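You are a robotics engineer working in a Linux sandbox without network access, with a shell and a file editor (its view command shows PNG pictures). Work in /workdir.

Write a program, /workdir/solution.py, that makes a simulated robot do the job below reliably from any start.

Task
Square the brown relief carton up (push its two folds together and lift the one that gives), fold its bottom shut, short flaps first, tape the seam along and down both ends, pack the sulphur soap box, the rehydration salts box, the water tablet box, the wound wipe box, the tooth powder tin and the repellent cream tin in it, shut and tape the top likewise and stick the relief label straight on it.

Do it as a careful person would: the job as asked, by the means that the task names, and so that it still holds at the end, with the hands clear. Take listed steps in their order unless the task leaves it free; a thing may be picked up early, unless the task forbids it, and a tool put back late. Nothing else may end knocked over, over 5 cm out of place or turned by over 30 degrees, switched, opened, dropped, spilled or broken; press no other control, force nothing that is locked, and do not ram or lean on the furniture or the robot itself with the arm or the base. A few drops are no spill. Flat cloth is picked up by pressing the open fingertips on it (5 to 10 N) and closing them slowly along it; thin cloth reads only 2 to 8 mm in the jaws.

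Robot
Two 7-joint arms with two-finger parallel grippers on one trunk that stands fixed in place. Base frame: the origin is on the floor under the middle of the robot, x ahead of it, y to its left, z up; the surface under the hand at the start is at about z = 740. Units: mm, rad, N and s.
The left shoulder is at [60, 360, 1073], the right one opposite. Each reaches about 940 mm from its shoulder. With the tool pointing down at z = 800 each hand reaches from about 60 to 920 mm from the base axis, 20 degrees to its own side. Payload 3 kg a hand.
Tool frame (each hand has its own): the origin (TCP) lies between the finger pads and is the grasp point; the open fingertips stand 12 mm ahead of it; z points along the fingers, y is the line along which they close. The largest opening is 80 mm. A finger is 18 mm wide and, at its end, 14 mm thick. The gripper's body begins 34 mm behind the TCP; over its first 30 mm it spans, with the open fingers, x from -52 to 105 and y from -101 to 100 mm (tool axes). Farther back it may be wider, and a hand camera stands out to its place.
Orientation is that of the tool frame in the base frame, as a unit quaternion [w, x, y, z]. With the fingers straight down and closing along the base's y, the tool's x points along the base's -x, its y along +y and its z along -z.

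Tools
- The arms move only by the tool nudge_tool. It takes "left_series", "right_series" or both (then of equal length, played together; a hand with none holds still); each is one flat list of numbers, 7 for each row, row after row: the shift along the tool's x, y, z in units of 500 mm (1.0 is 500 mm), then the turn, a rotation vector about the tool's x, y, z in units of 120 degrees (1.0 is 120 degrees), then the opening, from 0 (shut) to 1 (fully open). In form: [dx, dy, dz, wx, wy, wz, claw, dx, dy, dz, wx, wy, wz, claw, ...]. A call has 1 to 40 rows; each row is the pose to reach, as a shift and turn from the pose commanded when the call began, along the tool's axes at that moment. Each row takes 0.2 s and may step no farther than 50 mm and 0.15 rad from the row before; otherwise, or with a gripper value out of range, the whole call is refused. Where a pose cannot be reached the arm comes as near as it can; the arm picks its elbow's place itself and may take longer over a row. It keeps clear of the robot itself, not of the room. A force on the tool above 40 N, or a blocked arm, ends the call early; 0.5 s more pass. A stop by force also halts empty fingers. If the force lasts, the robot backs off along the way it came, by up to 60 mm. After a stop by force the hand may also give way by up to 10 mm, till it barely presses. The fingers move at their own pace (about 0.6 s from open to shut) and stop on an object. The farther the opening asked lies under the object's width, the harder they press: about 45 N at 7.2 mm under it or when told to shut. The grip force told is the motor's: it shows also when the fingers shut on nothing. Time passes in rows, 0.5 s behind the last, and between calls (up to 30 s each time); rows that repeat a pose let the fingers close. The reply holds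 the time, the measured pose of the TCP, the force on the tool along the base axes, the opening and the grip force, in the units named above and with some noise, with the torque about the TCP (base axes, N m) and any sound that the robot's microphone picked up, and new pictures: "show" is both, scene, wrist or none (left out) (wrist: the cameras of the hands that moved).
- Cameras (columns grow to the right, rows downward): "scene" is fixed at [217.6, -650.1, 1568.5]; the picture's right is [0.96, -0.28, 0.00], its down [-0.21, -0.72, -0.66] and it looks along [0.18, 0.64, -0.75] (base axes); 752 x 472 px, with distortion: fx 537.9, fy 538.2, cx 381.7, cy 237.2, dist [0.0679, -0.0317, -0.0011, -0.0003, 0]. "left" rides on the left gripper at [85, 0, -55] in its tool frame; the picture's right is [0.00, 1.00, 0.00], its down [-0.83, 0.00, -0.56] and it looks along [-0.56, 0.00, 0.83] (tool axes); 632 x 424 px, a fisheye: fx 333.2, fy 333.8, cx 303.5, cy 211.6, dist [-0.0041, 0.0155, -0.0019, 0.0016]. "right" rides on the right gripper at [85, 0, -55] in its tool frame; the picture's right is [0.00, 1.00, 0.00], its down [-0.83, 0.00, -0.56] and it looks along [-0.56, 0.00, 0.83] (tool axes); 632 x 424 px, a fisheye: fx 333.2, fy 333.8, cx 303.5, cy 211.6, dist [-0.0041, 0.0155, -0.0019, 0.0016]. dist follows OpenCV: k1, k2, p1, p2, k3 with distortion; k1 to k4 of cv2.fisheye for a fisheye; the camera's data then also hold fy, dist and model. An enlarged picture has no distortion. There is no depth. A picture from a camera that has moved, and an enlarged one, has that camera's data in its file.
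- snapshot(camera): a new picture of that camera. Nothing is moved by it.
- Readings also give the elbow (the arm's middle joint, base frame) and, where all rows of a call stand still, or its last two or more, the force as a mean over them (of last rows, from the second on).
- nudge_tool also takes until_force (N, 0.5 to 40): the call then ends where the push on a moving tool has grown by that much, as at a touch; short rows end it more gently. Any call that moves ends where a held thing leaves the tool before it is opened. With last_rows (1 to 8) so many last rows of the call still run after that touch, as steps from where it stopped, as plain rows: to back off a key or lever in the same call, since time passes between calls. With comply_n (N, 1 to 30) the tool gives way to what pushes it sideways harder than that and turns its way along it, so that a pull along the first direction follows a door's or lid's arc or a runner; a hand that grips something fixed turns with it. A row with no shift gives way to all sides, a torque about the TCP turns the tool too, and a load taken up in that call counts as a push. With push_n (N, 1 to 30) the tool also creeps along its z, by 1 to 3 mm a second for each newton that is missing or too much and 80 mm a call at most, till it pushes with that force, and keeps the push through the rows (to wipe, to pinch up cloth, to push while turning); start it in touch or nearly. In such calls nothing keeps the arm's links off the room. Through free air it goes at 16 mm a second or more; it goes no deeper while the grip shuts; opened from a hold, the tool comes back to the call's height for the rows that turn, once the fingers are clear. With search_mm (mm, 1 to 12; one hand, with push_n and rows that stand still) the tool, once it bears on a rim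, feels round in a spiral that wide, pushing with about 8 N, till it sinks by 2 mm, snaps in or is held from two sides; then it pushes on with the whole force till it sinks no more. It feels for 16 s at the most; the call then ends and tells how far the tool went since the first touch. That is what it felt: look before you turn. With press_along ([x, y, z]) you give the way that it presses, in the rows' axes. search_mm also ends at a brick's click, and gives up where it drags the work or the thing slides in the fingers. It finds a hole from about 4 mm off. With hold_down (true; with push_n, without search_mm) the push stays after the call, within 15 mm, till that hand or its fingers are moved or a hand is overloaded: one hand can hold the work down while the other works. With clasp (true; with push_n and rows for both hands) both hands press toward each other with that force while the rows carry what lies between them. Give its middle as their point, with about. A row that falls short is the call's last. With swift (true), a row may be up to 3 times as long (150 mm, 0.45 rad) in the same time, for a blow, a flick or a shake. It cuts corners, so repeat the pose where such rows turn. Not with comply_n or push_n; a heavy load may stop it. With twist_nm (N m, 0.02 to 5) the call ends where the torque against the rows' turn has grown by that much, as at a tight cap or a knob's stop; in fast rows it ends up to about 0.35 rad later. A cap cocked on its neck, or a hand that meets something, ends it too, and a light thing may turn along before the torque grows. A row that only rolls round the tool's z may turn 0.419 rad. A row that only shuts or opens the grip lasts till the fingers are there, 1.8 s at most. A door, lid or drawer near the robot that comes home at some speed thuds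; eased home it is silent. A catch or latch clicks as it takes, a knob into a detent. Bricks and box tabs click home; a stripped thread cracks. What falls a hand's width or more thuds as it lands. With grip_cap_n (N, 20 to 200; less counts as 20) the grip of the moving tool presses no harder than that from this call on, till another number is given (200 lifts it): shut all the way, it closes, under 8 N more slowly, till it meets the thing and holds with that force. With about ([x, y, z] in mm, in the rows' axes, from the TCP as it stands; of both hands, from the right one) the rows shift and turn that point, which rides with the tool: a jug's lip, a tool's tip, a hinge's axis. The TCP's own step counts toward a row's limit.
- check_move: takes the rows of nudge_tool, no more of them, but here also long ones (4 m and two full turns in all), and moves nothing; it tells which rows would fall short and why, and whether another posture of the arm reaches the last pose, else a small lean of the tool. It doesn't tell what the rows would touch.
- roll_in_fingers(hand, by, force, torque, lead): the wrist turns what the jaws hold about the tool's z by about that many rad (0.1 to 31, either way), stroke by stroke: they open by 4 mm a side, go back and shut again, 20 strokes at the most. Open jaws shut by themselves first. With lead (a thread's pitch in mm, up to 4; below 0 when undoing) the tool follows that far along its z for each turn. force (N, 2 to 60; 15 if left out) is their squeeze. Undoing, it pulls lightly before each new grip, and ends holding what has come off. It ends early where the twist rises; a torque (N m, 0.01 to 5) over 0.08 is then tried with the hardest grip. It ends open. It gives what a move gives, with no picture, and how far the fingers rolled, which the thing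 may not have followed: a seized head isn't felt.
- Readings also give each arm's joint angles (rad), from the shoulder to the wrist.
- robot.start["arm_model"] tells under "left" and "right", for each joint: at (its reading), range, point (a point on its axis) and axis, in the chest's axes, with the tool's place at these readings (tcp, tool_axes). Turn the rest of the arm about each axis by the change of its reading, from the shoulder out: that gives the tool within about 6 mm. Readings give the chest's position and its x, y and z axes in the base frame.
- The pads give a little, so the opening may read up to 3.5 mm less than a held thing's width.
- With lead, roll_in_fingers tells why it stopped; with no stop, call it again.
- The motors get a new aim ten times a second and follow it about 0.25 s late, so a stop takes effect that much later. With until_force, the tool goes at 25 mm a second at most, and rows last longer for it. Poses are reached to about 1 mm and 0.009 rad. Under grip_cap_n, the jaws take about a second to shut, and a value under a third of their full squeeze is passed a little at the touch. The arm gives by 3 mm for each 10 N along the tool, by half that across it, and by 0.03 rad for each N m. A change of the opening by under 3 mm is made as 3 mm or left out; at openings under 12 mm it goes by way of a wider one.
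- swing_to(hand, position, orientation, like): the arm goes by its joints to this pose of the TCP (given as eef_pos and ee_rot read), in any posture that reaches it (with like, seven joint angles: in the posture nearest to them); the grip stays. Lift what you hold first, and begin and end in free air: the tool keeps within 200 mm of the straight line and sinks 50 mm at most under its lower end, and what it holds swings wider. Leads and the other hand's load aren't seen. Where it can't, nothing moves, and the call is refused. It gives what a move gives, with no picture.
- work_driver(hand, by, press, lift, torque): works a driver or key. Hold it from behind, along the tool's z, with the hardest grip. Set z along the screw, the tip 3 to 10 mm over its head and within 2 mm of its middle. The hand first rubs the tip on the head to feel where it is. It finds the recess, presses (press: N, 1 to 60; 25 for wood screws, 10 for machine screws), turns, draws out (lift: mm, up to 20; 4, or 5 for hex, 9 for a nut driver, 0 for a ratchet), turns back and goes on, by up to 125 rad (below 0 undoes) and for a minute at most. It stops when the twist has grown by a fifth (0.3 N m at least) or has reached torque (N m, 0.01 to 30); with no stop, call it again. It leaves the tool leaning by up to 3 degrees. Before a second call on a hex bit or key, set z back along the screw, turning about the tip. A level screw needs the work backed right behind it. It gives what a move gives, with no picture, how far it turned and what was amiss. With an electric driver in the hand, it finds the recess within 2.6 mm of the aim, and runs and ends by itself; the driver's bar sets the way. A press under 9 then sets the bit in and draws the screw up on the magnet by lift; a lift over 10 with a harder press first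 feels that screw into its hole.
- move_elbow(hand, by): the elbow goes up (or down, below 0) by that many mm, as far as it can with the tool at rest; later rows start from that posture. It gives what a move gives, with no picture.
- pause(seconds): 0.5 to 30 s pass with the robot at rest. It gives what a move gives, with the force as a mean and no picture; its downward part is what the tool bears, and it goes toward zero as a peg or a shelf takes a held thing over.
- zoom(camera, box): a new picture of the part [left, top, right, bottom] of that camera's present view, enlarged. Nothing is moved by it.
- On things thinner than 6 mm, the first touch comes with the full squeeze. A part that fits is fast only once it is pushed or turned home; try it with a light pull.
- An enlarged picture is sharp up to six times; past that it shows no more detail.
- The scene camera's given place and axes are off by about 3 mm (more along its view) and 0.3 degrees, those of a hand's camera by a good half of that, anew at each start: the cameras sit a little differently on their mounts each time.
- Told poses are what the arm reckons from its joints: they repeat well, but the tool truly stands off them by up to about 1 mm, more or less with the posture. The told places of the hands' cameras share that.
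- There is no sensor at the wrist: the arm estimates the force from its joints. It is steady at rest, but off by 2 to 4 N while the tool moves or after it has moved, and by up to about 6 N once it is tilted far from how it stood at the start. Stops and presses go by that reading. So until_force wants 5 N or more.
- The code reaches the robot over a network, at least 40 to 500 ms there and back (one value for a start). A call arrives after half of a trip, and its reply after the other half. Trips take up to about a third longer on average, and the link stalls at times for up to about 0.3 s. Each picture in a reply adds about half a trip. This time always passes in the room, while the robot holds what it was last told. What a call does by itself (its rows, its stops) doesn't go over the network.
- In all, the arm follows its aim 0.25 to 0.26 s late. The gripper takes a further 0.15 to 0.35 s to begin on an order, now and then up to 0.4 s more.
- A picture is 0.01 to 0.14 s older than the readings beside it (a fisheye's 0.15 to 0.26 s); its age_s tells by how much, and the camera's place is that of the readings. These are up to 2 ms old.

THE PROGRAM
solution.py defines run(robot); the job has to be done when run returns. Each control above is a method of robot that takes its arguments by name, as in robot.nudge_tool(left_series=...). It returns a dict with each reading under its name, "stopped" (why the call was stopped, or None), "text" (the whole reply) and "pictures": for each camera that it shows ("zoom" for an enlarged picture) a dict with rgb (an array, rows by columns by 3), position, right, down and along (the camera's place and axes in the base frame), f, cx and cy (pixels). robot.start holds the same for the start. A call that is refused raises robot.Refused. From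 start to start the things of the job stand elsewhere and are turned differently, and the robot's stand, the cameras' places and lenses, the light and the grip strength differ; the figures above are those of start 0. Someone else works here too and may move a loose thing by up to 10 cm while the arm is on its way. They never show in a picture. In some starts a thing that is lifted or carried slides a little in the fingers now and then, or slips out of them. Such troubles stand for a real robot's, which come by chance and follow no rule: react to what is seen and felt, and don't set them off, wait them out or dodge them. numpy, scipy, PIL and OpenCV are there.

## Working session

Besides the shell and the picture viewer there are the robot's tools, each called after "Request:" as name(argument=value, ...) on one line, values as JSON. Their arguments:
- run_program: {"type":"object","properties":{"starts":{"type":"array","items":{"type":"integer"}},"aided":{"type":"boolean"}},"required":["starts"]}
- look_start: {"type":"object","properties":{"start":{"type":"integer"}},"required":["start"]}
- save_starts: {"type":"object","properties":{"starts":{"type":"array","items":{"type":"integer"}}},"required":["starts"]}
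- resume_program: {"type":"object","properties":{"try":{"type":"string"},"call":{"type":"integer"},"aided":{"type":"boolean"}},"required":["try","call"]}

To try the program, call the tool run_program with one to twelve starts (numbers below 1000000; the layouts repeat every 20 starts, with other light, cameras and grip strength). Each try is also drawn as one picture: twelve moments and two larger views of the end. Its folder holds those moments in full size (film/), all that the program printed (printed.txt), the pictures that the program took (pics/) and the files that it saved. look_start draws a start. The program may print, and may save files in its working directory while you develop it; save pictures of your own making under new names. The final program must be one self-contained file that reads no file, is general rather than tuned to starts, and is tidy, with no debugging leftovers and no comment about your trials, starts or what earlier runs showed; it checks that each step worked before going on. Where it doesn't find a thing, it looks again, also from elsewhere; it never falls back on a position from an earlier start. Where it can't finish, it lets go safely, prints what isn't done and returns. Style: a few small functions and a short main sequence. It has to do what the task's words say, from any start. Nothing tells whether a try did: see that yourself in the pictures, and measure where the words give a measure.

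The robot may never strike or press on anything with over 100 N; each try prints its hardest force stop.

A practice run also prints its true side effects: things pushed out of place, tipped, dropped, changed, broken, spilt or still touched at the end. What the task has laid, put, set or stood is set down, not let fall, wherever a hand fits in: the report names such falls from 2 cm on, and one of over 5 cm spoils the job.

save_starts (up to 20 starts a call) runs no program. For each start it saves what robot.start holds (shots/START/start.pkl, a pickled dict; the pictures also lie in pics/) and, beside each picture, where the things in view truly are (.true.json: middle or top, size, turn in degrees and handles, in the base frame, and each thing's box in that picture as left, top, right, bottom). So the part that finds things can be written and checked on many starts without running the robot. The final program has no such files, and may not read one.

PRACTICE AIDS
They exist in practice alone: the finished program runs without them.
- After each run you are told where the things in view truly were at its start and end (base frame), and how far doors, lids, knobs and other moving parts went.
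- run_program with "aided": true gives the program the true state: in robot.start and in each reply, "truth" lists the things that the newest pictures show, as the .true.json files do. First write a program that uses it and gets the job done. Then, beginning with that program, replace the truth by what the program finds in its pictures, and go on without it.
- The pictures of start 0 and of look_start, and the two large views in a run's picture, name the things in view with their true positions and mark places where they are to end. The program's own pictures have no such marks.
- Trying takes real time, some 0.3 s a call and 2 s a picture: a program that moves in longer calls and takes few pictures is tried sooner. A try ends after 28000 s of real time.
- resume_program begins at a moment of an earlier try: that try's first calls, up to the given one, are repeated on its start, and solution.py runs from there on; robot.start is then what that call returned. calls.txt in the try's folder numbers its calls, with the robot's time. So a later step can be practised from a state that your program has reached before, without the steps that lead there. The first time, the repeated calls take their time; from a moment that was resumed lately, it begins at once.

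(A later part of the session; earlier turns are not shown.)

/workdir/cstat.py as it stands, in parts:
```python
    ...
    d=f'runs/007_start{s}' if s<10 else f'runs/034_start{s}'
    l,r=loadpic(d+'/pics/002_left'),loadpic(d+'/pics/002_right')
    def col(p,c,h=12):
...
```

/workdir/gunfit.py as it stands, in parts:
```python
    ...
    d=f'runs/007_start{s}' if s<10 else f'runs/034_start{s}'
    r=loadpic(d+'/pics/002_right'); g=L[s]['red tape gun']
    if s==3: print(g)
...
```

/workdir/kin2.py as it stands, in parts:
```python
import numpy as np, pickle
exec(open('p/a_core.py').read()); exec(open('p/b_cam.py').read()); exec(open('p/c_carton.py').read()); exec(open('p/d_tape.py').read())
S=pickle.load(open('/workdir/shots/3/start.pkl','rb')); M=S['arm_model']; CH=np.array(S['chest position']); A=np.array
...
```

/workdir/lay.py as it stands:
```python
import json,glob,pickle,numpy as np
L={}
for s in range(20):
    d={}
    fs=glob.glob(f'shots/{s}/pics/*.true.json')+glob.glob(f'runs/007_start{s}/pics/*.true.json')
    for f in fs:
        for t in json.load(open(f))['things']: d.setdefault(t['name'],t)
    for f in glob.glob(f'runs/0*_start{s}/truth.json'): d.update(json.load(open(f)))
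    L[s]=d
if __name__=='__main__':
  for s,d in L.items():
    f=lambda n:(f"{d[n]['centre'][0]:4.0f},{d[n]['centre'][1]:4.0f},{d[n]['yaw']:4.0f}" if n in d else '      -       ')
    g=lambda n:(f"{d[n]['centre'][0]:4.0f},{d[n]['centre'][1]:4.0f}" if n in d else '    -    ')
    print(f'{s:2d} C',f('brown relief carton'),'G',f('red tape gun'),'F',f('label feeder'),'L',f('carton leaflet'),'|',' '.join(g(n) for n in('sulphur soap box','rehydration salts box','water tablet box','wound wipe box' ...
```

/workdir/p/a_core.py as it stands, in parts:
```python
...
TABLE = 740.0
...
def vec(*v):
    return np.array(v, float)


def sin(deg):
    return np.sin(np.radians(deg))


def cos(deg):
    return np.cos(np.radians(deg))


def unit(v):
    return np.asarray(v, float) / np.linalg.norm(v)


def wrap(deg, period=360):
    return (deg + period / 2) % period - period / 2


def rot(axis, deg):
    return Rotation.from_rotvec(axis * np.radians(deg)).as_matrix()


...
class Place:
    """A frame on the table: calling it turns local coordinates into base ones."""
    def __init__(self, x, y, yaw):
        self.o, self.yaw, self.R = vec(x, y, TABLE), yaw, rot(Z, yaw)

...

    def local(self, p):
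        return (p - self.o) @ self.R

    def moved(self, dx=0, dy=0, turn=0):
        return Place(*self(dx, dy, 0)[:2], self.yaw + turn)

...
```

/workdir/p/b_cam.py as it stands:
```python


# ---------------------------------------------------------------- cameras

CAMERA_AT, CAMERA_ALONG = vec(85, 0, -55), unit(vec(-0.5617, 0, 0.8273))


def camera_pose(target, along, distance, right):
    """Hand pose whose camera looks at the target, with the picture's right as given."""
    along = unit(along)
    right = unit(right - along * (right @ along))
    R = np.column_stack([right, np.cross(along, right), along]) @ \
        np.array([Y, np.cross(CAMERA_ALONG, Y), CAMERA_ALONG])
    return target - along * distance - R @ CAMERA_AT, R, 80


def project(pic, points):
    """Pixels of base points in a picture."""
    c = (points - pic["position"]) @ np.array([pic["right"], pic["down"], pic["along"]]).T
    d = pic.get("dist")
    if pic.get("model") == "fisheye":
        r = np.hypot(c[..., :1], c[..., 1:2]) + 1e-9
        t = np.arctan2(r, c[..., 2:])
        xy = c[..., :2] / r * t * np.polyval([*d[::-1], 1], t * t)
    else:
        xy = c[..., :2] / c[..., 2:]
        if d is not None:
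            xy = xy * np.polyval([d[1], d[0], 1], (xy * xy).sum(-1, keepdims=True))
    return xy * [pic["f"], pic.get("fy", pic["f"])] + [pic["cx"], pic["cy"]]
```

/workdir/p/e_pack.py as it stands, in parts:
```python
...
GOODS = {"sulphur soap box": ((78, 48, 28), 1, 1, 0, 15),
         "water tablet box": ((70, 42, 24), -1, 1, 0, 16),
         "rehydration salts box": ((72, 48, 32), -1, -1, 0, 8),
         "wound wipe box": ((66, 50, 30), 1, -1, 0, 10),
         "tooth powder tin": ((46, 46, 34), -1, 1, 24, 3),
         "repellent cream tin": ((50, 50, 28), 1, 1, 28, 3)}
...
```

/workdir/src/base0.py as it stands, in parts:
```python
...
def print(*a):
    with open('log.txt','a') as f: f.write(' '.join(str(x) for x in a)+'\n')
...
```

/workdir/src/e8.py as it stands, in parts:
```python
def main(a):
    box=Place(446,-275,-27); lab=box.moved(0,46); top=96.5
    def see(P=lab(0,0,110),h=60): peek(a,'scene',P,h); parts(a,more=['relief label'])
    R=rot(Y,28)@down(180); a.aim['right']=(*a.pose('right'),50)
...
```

View /workdir/v/m.png

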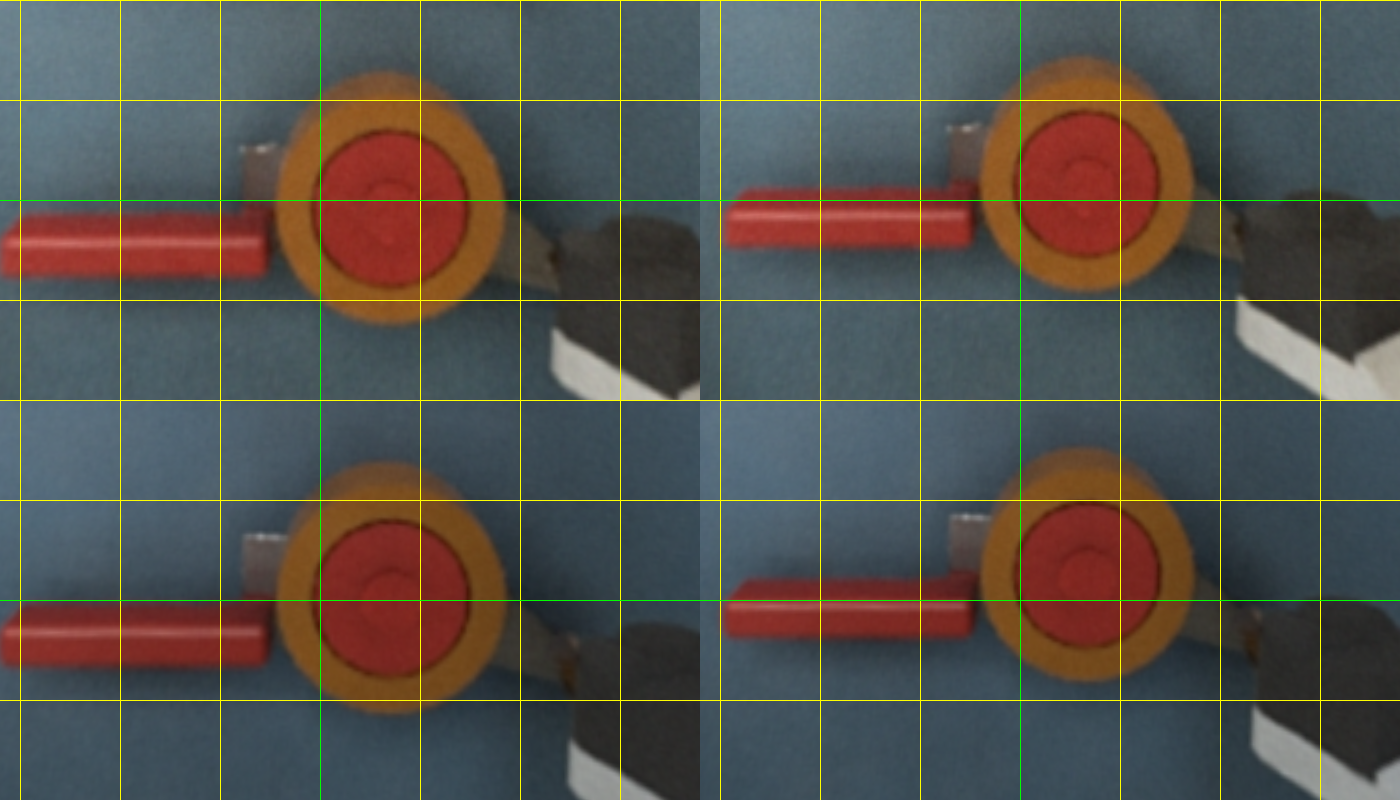

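```bash
cd /workdir; python3 - <<'E'
s=open('p/b_cam.py').read()
s=s[:s.index('def project')]
s+='''def project(pic, points):
    """Pixels of base points in a hand camera's picture."""
    c = (points - pic["position"]) @ np.array([pic["right"], pic["down"], pic["along"]]).T
    r = np.hypot(c[..., :1], c[..., 1:2]) + 1e-9
    t = np.arctan2(r, c[..., 2:])
    xy = c[..., :2] / r * t * np.polyval([*pic["dist"][::-1], 1], t * t)
    return xy * [pic["f"], pic["fy"]] + [pic["cx"], pic["cy"]]


def balanced(pic):
    """Hue, saturation and value, with the colour cast taken out by the blue bench."""
    rgb = cv2.GaussianBlur(np.float32(pic["rgb"]), (0, 0), 0.7)
    hue, sat, val = cv2.split(cv2.cvtColor(rgb, cv2.COLOR_RGB2HSV))
    bench = np.median(rgb[(abs(hue - 197) < 22) & (sat > 0.1) & (val > 35)], axis=0)
    return cv2.cvtColor(rgb * np.float32(BENCH / bench), cv2.COLOR_RGB2HSV)


class View:
    """The part of a picture around a point, cast on a plane that is level or faces the camera."""

    def __init__(self, pic, centre, half, n=320, level=False):
        self.eye, self.centre, self.n, self.scale = pic["position"], centre, n, n / 2 / half
        self.normal = Z if level else unit(centre - self.eye)
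        ex = unit(np.cross(Y, self.normal))
        self.axes = np.array([ex, np.cross(self.normal, ex)])
        self.points = centre + (np.mgrid[:n, :n].T - n / 2) / self.scale @ self.axes
        u, v = np.float32(project(pic, self.points)).transpose(2, 0, 1)
        colours = cv2.remap(cv2.cvtColor(balanced(pic), cv2.COLOR_HSV2RGB), u, v, cv2.INTER_LINEAR)
        self.hue, self.sat, self.val = cv2.split(cv2.cvtColor(colours, cv2.COLOR_RGB2HSV))
        past_fingers = (v < pic["cy"] + 68) | (abs(u - pic["cx"]) < 1.3 * pic["opening"])
        self.seen = (self.val > 0) & past_fingers & (v < pic["cy"] + 170)

    def has(self, colour):
        if colour == "white":
            return self.seen & (self.sat < 0.3) & (self.val > 135)
        hue, within, sat = COLOURS[colour]
        return self.seen & (abs(wrap(self.hue - hue)) < within) & (self.sat > sat)

    def score(self, colour, glossy=False):
        """Positive where the colour is, negative where it surely is not."""
        own = self.has(colour) | glossy & self.seen & (self.val > 150) & ~self.has("card")
        return cv2.GaussianBlur(np.float32(np.select([own, self.has("bench"), self.seen], [1, -1, -0.4])), (0, 0), 1)

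    def cover(self, solids):
        """The outline of convex solids, each given by its corners, as a mask."""
        mask = np.zeros((self.n, self.n), np.uint8)
        for corners in solids:
            ray = corners - self.eye
            hit = self.eye + ray * ((self.centre - self.eye) @ self.normal / (ray @ self.normal))[:, None]
            pixels = (hit - self.centre) @ self.axes.T * self.scale + self.n / 2
            cv2.fillConvexPoly(mask, cv2.convexHull(np.int32(np.clip(pixels, -9e3, 9e3) * 16)), 1, shift=4)
        return mask


def block(place, x, y, z):
    return place.points([(a, b, c) for a in x for b in y for c in z])


def disc(place, radius, z):
    return place.points([(radius * cos(t), radius * sin(t), c) for t in range(0, 360, 20) for c in z])


def fit(views, scores, shape, guesses, steps):
    """Moves shape(place, *rest) till its outline matches; gives the place, the rest and the match (0 to 1)."""
    def masks(v):
        solids = shape(Place(*v[:3]), *v[3:])
        return [view.cover(solids) for view in views]

    def loss(v):
        return -sum(cv2.sumElems(score * mask)[0] for score, mask in zip(scores, masks(v)))

    v = np.array(min(guesses, key=loss), float)
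    for size in (1, 0.5, 0.2):
        simplex = np.vstack([v, v + size * np.diag(steps)])
        v = minimize(loss, v, method="Nelder-Mead", options={"initial_simplex": simplex, "xatol": 0.2, "fatol": 5}).x
    own = sum((mask * (score > 0)).sum() for score, mask in zip(scores, masks(v)))
    return Place(*v[:3]), v[3:], own / (1 + sum(mask.sum() for mask in masks(v)))
'''
s=s.replace("unit(vec(-0.5617, 0, 0.8273))\n",'''unit(vec(-0.5617, 0, 0.8273))
BENCH = vec(58, 75, 82)
# hue, its tolerance and the least saturation
COLOURS = {"bench": (197, 14, 0.1), "card": (32, 11, 0.3), "red": (2, 12, 0.25), "yellow": (48, 10, 0.2),
           "orange": (24, 7, 0.3), "blue": (224, 13, 0.25), "green": (115, 40, 0.2), "purple": (278, 35, 0.2)}
''')
open('p/b_cam.py','w').write(s)
s=open('p/a_core.py').read()
s=s.replace('''    def local(self, p):''','''    def points(self, local):
        return self.o + np.array(local) @ self.R.T

    def local(self, p):''')
s=s.replace('''self.o, self.yaw, self.R = vec(x, y, TABLE), yaw, rot(Z, yaw)''','''self.o, self.yaw, self.R = vec(x, y, TABLE), yaw, rot(Z, yaw)''')
open('p/a_core.py','w').write(s)
E
cat > vlib.py <<'E'
import json,glob,os,time
from PIL import Image
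for f in sorted(glob.glob('/workdir/p/[a-y]_*.py')): exec(open(f).read())
def loadpic(f,opening=80):
    f=f.replace('.png','')
    d=json.load(open(f+'.json')); d={k:(np.array(v) if isinstance(v,list) else v) for k,v in d.items()}
    d['rgb']=np.array(Image.open(f+'.png').convert('RGB')); d['opening']=opening; return d
def pic_of(v): return np.uint8(np.clip(cv2.cvtColor(cv2.merge([v.hue,v.sat,v.val]),cv2.COLOR_HSV2RGB),0,255))
def overlay(v,solids=None,score=None):
    im=pic_of(v)
    if score is not None: im=np.uint8(im*.6+np.dstack([np.clip(-score,0,1)*0,np.clip(score,0,1),np.clip(-score,0,1)*.5])*100)
    if solids is not None:
        c,_=cv2.findContours(v.cover(solids),cv2.RETR_LIST,cv2.CHAIN_APPROX_NONE); cv2.drawContours(im,c,-1,(255,0,255),1)
    return im
def sheet(ims,cols,out='/workdir/v/m.png',w=None):
    if w: ims=[cv2.resize(i,(w,w*i.shape[0]//i.shape[1]),interpolation=cv2.INTER_AREA) for i in ims]
    ims=ims+[ims[0]*0]*(-len(ims)%cols)
    Image.fromarray(np.vstack([np.hstack(ims[i:i+cols]) for i in range(0,len(ims),cols)])).save(out)
def sv(s):
    d=f'/workdir/runs/007_start{s}' if s<10 else f'/workdir/runs/034_start{s}'
    return loadpic(d+'/pics/002_left'),loadpic(d+'/pics/002_right')
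E
cat > t_col.py <<'E'
from vlib import *
ims=[]
PAL={'bench':(0,60,90),'card':(150,100,40),'red':(255,0,0),'yellow':(255,255,0),'orange':(255,140,0),'blue':(60,60,255),'green':(0,255,0),'purple':(200,0,255),'white':(255,255,255)}
for s in (0,1,5,8,10,14,17,18):
    l,r=sv(s)
    for p,y in((l,150),(r,-400)):
        v=View(p,vec(520,y,740),380,n=380,level=True)
        im=np.zeros((380,380,3),np.uint8); im[v.seen]=70
        for k,c in PAL.items(): im[v.has(k)]=c
        ims.append(np.ascontiguousarray(im.transpose(1,0,2)[::-1,::-1]))
sheet(ims,4)
E
python3 t_col.py
```

```text
(no output)
```

View /workdir/v/m.png

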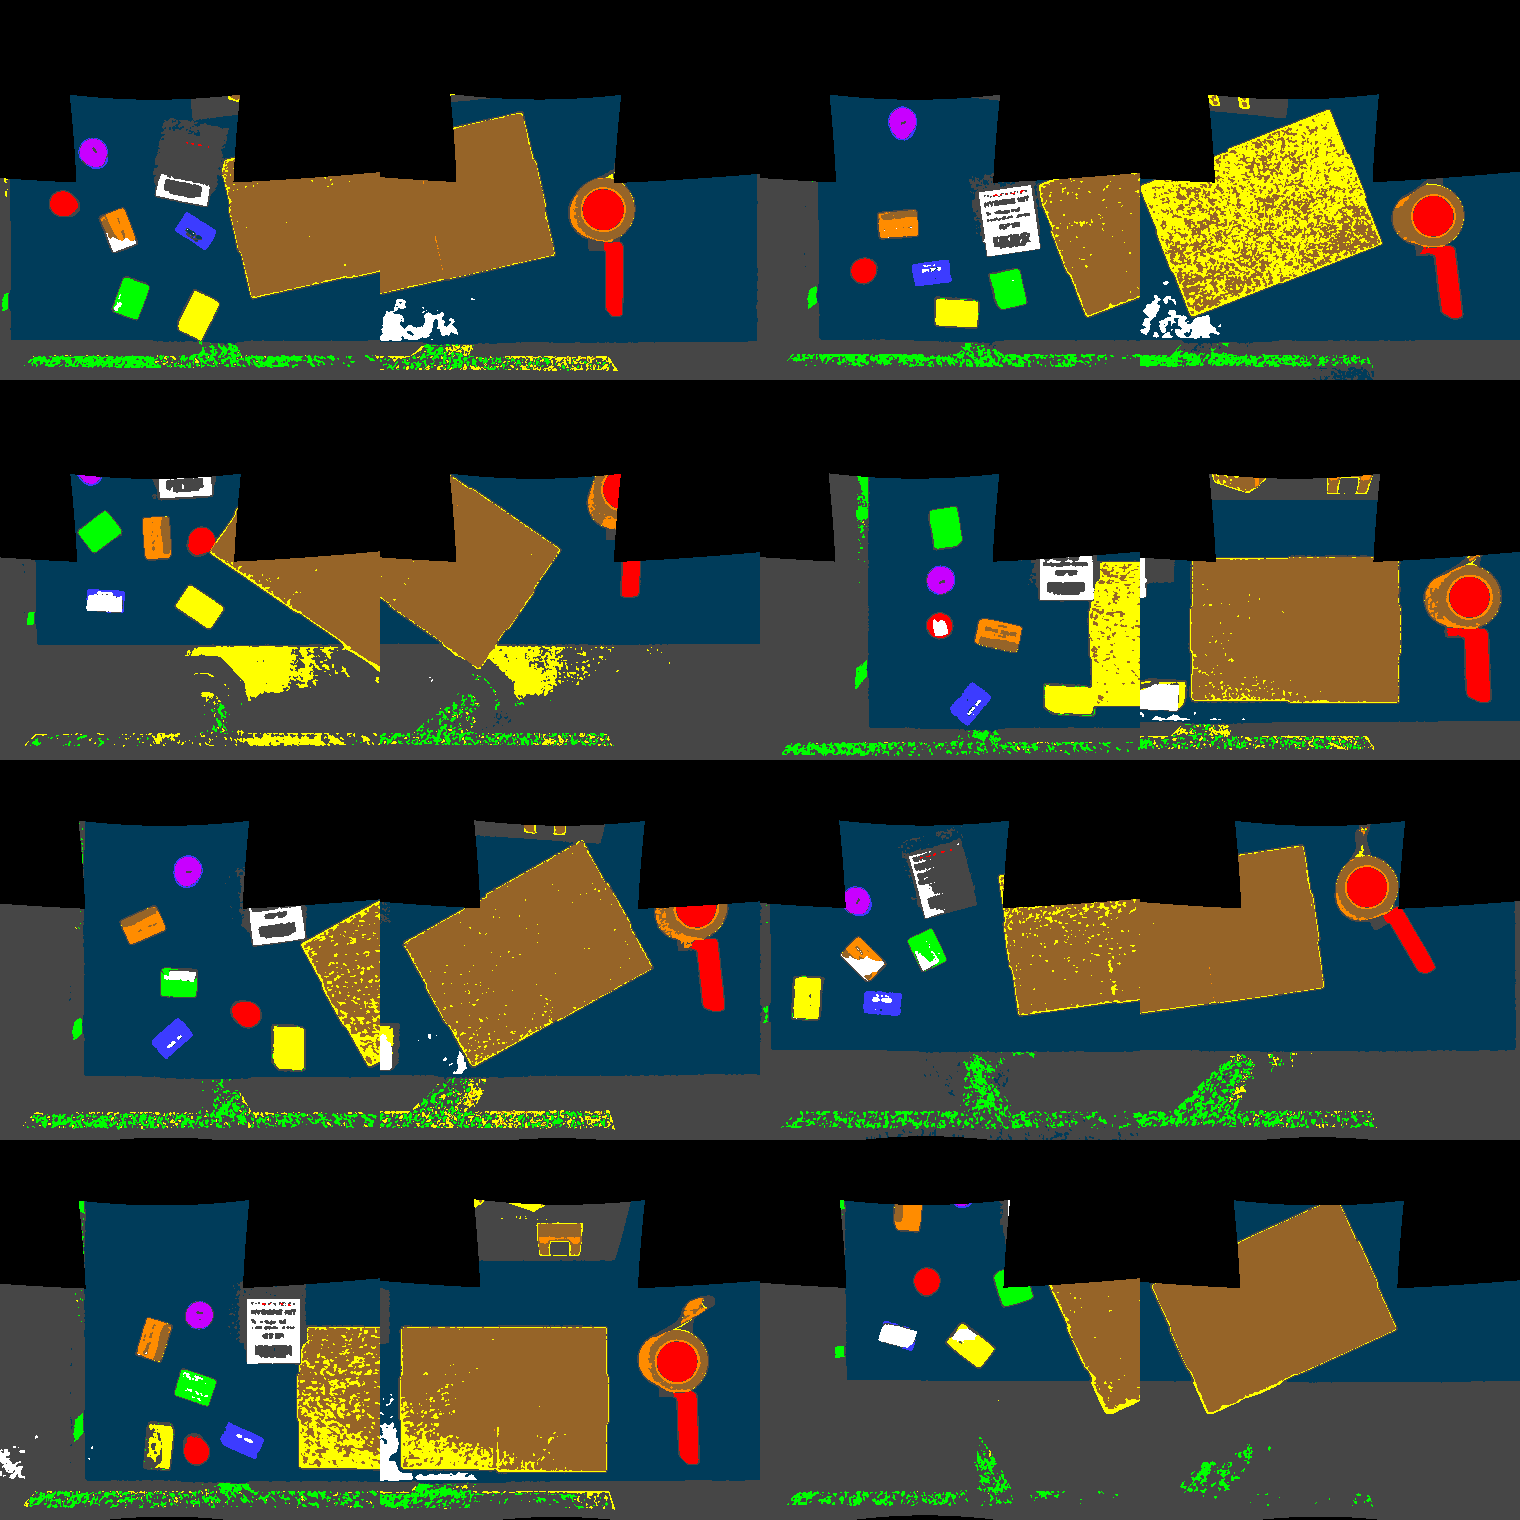

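```bash
cd /workdir; python3 - <<'E'
s=open('p/b_cam.py').read()
s=s.replace('BENCH = vec(58, 75, 82)','BENCH = vec(60, 74, 82)')
i=s.index('COLOURS ='); j=s.index('\n\n',i)
s=s[:i]+'''COLOURS = {"bench": (199, 15, 0.1), "card": (31, 12, 0.3), "red": (1, 12, 0.25), "yellow": (50, 9, 0.3),
           "orange": (24, 8, 0.4), "blue": (226, 12, 0.28), "green": (115, 40, 0.2), "purple": (278, 35, 0.2)}'''+s[j:]
s=s.replace('(self.sat < 0.3) & (self.val > 135)','(self.sat < 0.22) & (self.val > 105)')
s=s.replace('& (self.sat > sat)','& (self.sat > sat) & (self.val > 30)')
i=s.index('def fit(')
s=s[:i]+'''def plan(pics, z=0):
    """Views of the whole work area at a height above the bench, 4 mm to a pixel."""
    return [View(pic, vec(550, -250, TABLE + z), 800, 400, level=True) for pic in pics]


def spread(mask, size):
    return cv2.blur(np.float32(mask), (size // 4, size // 4))


def seek(pics, z, heat, allowed):
    """The allowed x, y at a height where heat(view) is greatest."""
    views = plan(pics, z)
    points = views[0].points
    total = sum(heat(view) for view in views) * allowed(points)
    return points.reshape(-1, 3)[total.argmax(), :2]


def fit(pics, colour, shape, guesses, steps, glossy=False):
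    """Moves shape(place, *rest) till its outline matches; gives the place, the rest and the match (0 to 1)."""
    def masks(v):
        solids = shape(Place(*v[:3]), *v[3:])
        return [view.cover(solids) for view in views]

    def loss(v):
        return -sum(cv2.sumElems(score * mask)[0] for score, mask in zip(scores, masks(v)))

    corners = np.vstack([c for g in guesses for c in shape(Place(*g[:3]), *g[3:])])
    middle = (corners.min(0) + corners.max(0)) / 2
    views = [View(pic, middle, 1.2 * np.linalg.norm(corners - middle, axis=1).max() + 30) for pic in pics]
    scores = [view.score(colour, glossy) for view in views]
    v = np.array(min(guesses, key=loss), float)
    for size in (1, 0.5, 0.2):
        options = {"initial_simplex": np.vstack([v, v + size * np.diag(steps)]), "xatol": 0.2, "fatol": 5}
        v = minimize(loss, v, method="Nelder-Mead", options=options).x
    inside = np.concatenate([score[mask > 0] for score, mask in zip(scores, masks(v))])
    DBG.append((views, scores, shape(Place(*v[:3]), *v[3:])))
    return Place(*v[:3]), v[3:], (inside > 0).sum() / (1 + max((inside != 0).sum(), inside.size / 3))
DBG = []
'''
open('p/b_cam.py','w').write(s)
E
cat > t_find.py <<'E'
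from vlib import *
from lay import L
import sys
COL={"sulphur soap box":"yellow","water tablet box":"blue","rehydration salts box":"orange","wound wipe box":"green","tooth powder tin":"red","repellent cream tin":"purple"}
def flat_shape(p): return [block(p,(-141,141),(-300,110),(0,9))]
def gun_shape(p): return [block(p,(-153,-26),(-32,-7),(17,42)),disc(p.moved(34,8),37,(56,))]
def label_shape(p): return [block(p,(-55,55),(-45.5,45.5),(75,))]
def good_shape(size):
    l,w,h=size
    return lambda p:[disc(p,l/2,(0,h)) if l==w else block(p,(-l/2,l/2),(-w/2,w/2),(0,h))]
def err(p,t,yo=0,per=360): 
    d=Place(*t['centre'][:2],t['yaw']+yo).local(p.o); return f"{d[0]:4.0f}{d[1]:4.0f}{wrap(p.yaw-t['yaw']-yo,per):4.0f}"
for s in range(20):
    t0=time.time()
    l,r=sv(s); T=L[s]; V=plan([l,r])
    b=cv2.erode(np.uint8(V[0].has('bench')|V[1].has('bench')),np.ones((5,5)))>0
    lo,hi=np.percentile(V[0].points[b],[.2,99.8],axis=0)+[[-8],[8]]
    on=lambda P:(P[...,0]>lo[0]+10)&(P[...,0]<lo[0]+480)&(P[...,1]>lo[1])&(P[...,1]<hi[1])
    c=seek([r],5,lambda v:spread(v.has('card'),280),on)
    f,_,m=fit([l,r],'card',flat_shape,[(*Place(*c,a)(0,95,0)[:2],a) for a in range(-45,46,15)],(20,20,8))
    out=f"{s:2d} e{lo[0]:.0f} r{lo[1]:.0f} l{hi[1]:.0f} C{err(f,T['brown relief carton'],90)} {m:.2f}"
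    left=lambda P:on(P)&(f.local(P)[...,1]>115)
    h=seek([r],56,lambda v:spread(v.has('red'),70),lambda P:on(P)&(f.local(P)[...,1]<-300))
    g,_,m=fit([r],'red',gun_shape,[(*Place(*h,a)(-34,-8,0)[:2],a) for a in range(-90,91,10)],(8,8,5))
    out+=" G"+(err(g,T['red tape gun']) if 'red tape gun' in T else ' '*12)+f" {m:.2f}"
    h=seek([l],75,lambda v:spread(v.has('white'),90)*spread(v.seen&(v.val<55),150),left)
    g,_,m=fit([l],'white',label_shape,[(*h,a) for a in range(-40,41,10)],(8,8,5))
    out+=" L"+(err(g,T['relief label'],90) if 'relief label' in T else ' '*12)+f" {m:.2f}|"
    for n,(size,*_) in GOODS.items():
        h=seek([l],size[2],lambda v:spread(v.has(COL[n])+.2*v.has('white'),48),lambda P:left(P)&(abs(g.local(P)[...,:2]).max(-1)>60))
        p,_,m=fit([l],COL[n],good_shape(size),[(*h,a) for a in range(0,180,15)],(6,6,10),True)
        e=err(p,T[n],0,180 if size[0]!=size[1] else 1e-3)
        out+=e[:12 if size[0]!=size[1] else 8]+f" {m:.1f}|"
    print(out.replace('  ',' '),f"{time.time()-t0:.1f}s")
E
python3 t_find.py
```

```text
 0 e214 r-774 l506 C -1 -2 -0 0.98 G  1 -1  0 0.95 L -2  0 -1 0.81|  2  2 -0 1.0| -1  1 -1 0.8|  1 -1  0 0.8|  3  1  0 0.9|  0  1 0.9|  0 -1 0.9| 0.9s
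 1 e218 r-866 l410 C  1 -3 -0 0.98 G       0.93 L  0  1  0 0.93|  1  2  0 0.9| -1 -1 -0 0.9|  1 -1 -0 0.9|  1 -1 -0 0.9| -2 -2 0.9| -0 -2 0.9| 0.8s
 2 e366 r-950 l322 C -2 -3  0 0.99 G       0.28 L-256 421 -30 0.86| -0  1  0 1.0|  1  2 -0 0.9|  2  2 -1 1.0|  2  2 -1 1.0|  2 -0 1.0| 291-371 0.0| 0.8s
 3 e218 r-822 l450 C  0 -9 -1 0.98 G -1 -2  1 0.94 L -0 -6 -0 0.85| -7 -3  0 1.0|  6  1  1 0.8| -4 -1  0 0.6| -4 -4  1 0.9|  3 -5 0.9|  3  4 0.9| 1.0s
 4 e314 r-814 l458 C -5 -1 -0 0.98 G  0  1  0 0.95 L -0 -2 -0 0.86| -0  2 -0 1.0|  1  0 -0 0.9|  3  1 -1 1.0| -2  3 -0 1.0| -1  2 1.0|-257-502 0.0| 1.0s
 5 e370 r-814 l454 C  3 -0  0 0.98 G-152 -22  3 0.26 L-253 338 -1 0.96|  1  3 -0 1.0|  2  2 -0 0.7|  2 -1  1 1.0| -2 -5  3 0.9|  3  2 0.9|  1 -2 0.6| 0.9s
 6 e318 r-910 l362 C  0 -1 -0 0.98 G       0.95 L-350 216 36 0.26|  0 -0 -0 1.0| -1 -0  0 0.7| -2  1 -1 0.9| -0 -5  1 1.0|  1  0 0.3|  0 -1 0.9| 0.9s
 7 e218 r-814 l454 C  0 -3 -1 0.98 G -0  3  1 0.94 L -0 -2 -0 0.84| -2 -1  1 0.8|  2 -2 -2 0.8|  1 -0 -2 0.7|  3 -3  0 0.9| -1  1 0.9| -3 -2 0.9| 0.9s
 8 e206 r-950 l318 C -7 -4  1 0.96 G       0.96 L -8 -2  0 0.93| -7 13  1 1.0|  9 11  1 0.9|  5 -8 -0 1.0|  7 -0  1 1.0|  9 -1 1.0|  3  8 1.0| 0.8s
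 9 e314 r-866 l402 C  0 -4  1 0.97 G  3  2  1 0.92 L-232 255 41 0.90| -1  5  0 0.9|  6 -0 -1 0.7| -3 -4 -0 0.9| -3 -8 -1 0.8| -4 -2 0.9| -1 -5 0.9| 0.9s
10 e266 r-914 l358 C -1 -1  0 0.98 G       0.96 L-199 436 -14 1.00|  5 -0  0 0.9|  3  2  1 0.9|  1  1 -0 0.9| -1 -4 -0 0.7| -0 -4 0.9|  1  2 0.9| 1.0s
11 e218 r-870 l406 C -1 -5  0 0.97 G  0  0  0 0.94 L -0 -2 -0 0.92|  2  3  1 0.9| -3  4 -0 0.9| -3  1 -0 0.9| -3  1  1 0.9| -2  1 1.0| -0  3 0.6| 0.9s
12 e218 r-914 l358 C -2 -4 -0 0.97 G       0.96 L -1 -1 -0 0.93| -0 -1 -0 1.0|  2  4 -0 0.9| -0 -5 -1 0.8| -0 -4  1 0.8|  2  1 1.0|  1  0 0.9| 0.8s
13 e314 r-866 l406 C -0 -1 -1 0.98 G -0  1  1 0.94 L -1  1  0 0.77| -2 -2  1 0.9| -3 -2 -1 0.9|  1  2  1 1.0|  1 -1 -0 1.0|  2  1 0.9|  2  0 0.8| 0.9s
14 e318 r-770 l506 C  0 -6 -0 0.98 G -1  1  1 0.94 L -1 -2  0 0.78|  1 -2 -1 0.8|  2 -1 -0 0.9|  1 -0 -0 0.7| -1  3  1 0.8| 222 88 0.1| -2 -0 0.9| 0.9s
15 e318 r-966 l330 C  1 -3 -1 0.98 G       0.56 L-215 448 -10 0.96|  2 -1  0 1.0|  1 -1 -1 0.5| -14 -29 -90 0.8|  3 -1 -1 1.0| -1 -2 1.0| -0 -1 0.9| 0.9s
16 e366 r-818 l454 C  1 -1 -1 0.97 G  0  2 -0 0.94 L  2 -2  0 0.82|  3 -4 -1 1.0|  1  2 -0 0.9| -2 -0 -1 0.7| -3  3 -2 1.0|  2  4 0.9| -1  4 0.9| 0.9s
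17 e218 r-914 l358 C -3 -2 -0 0.96 G -1  4  0 0.93 L -2 -0  0 0.93| -4 -1 -0 0.9|  2 -4 -0 0.9| -1 -1 -1 0.9| -2  2  0 0.9|  3 -0 0.9|  1 -2 1.0| 0.8s
18 e418 r-918 l358 C -2 -3 -1 0.98 G       0.00 L-240 258 -20 0.51| -3 -2  0 0.9| 72 257 89 0.0|  0  3  1 1.0|  1  2 -1 1.0|  1  3 1.0|-420 324 0.0| 0.8s
19 e418 r-922 l358 C  0 -6 -1 0.98 G  3  0  1 0.94 L-349 225 78 0.49|  2 -1  0 1.0| -0 -1 -0 0.8| 108 -85 48 0.8|  1 -1  0 1.0| -0 -2 1.0|-212 389 0.0| 0.9s
```

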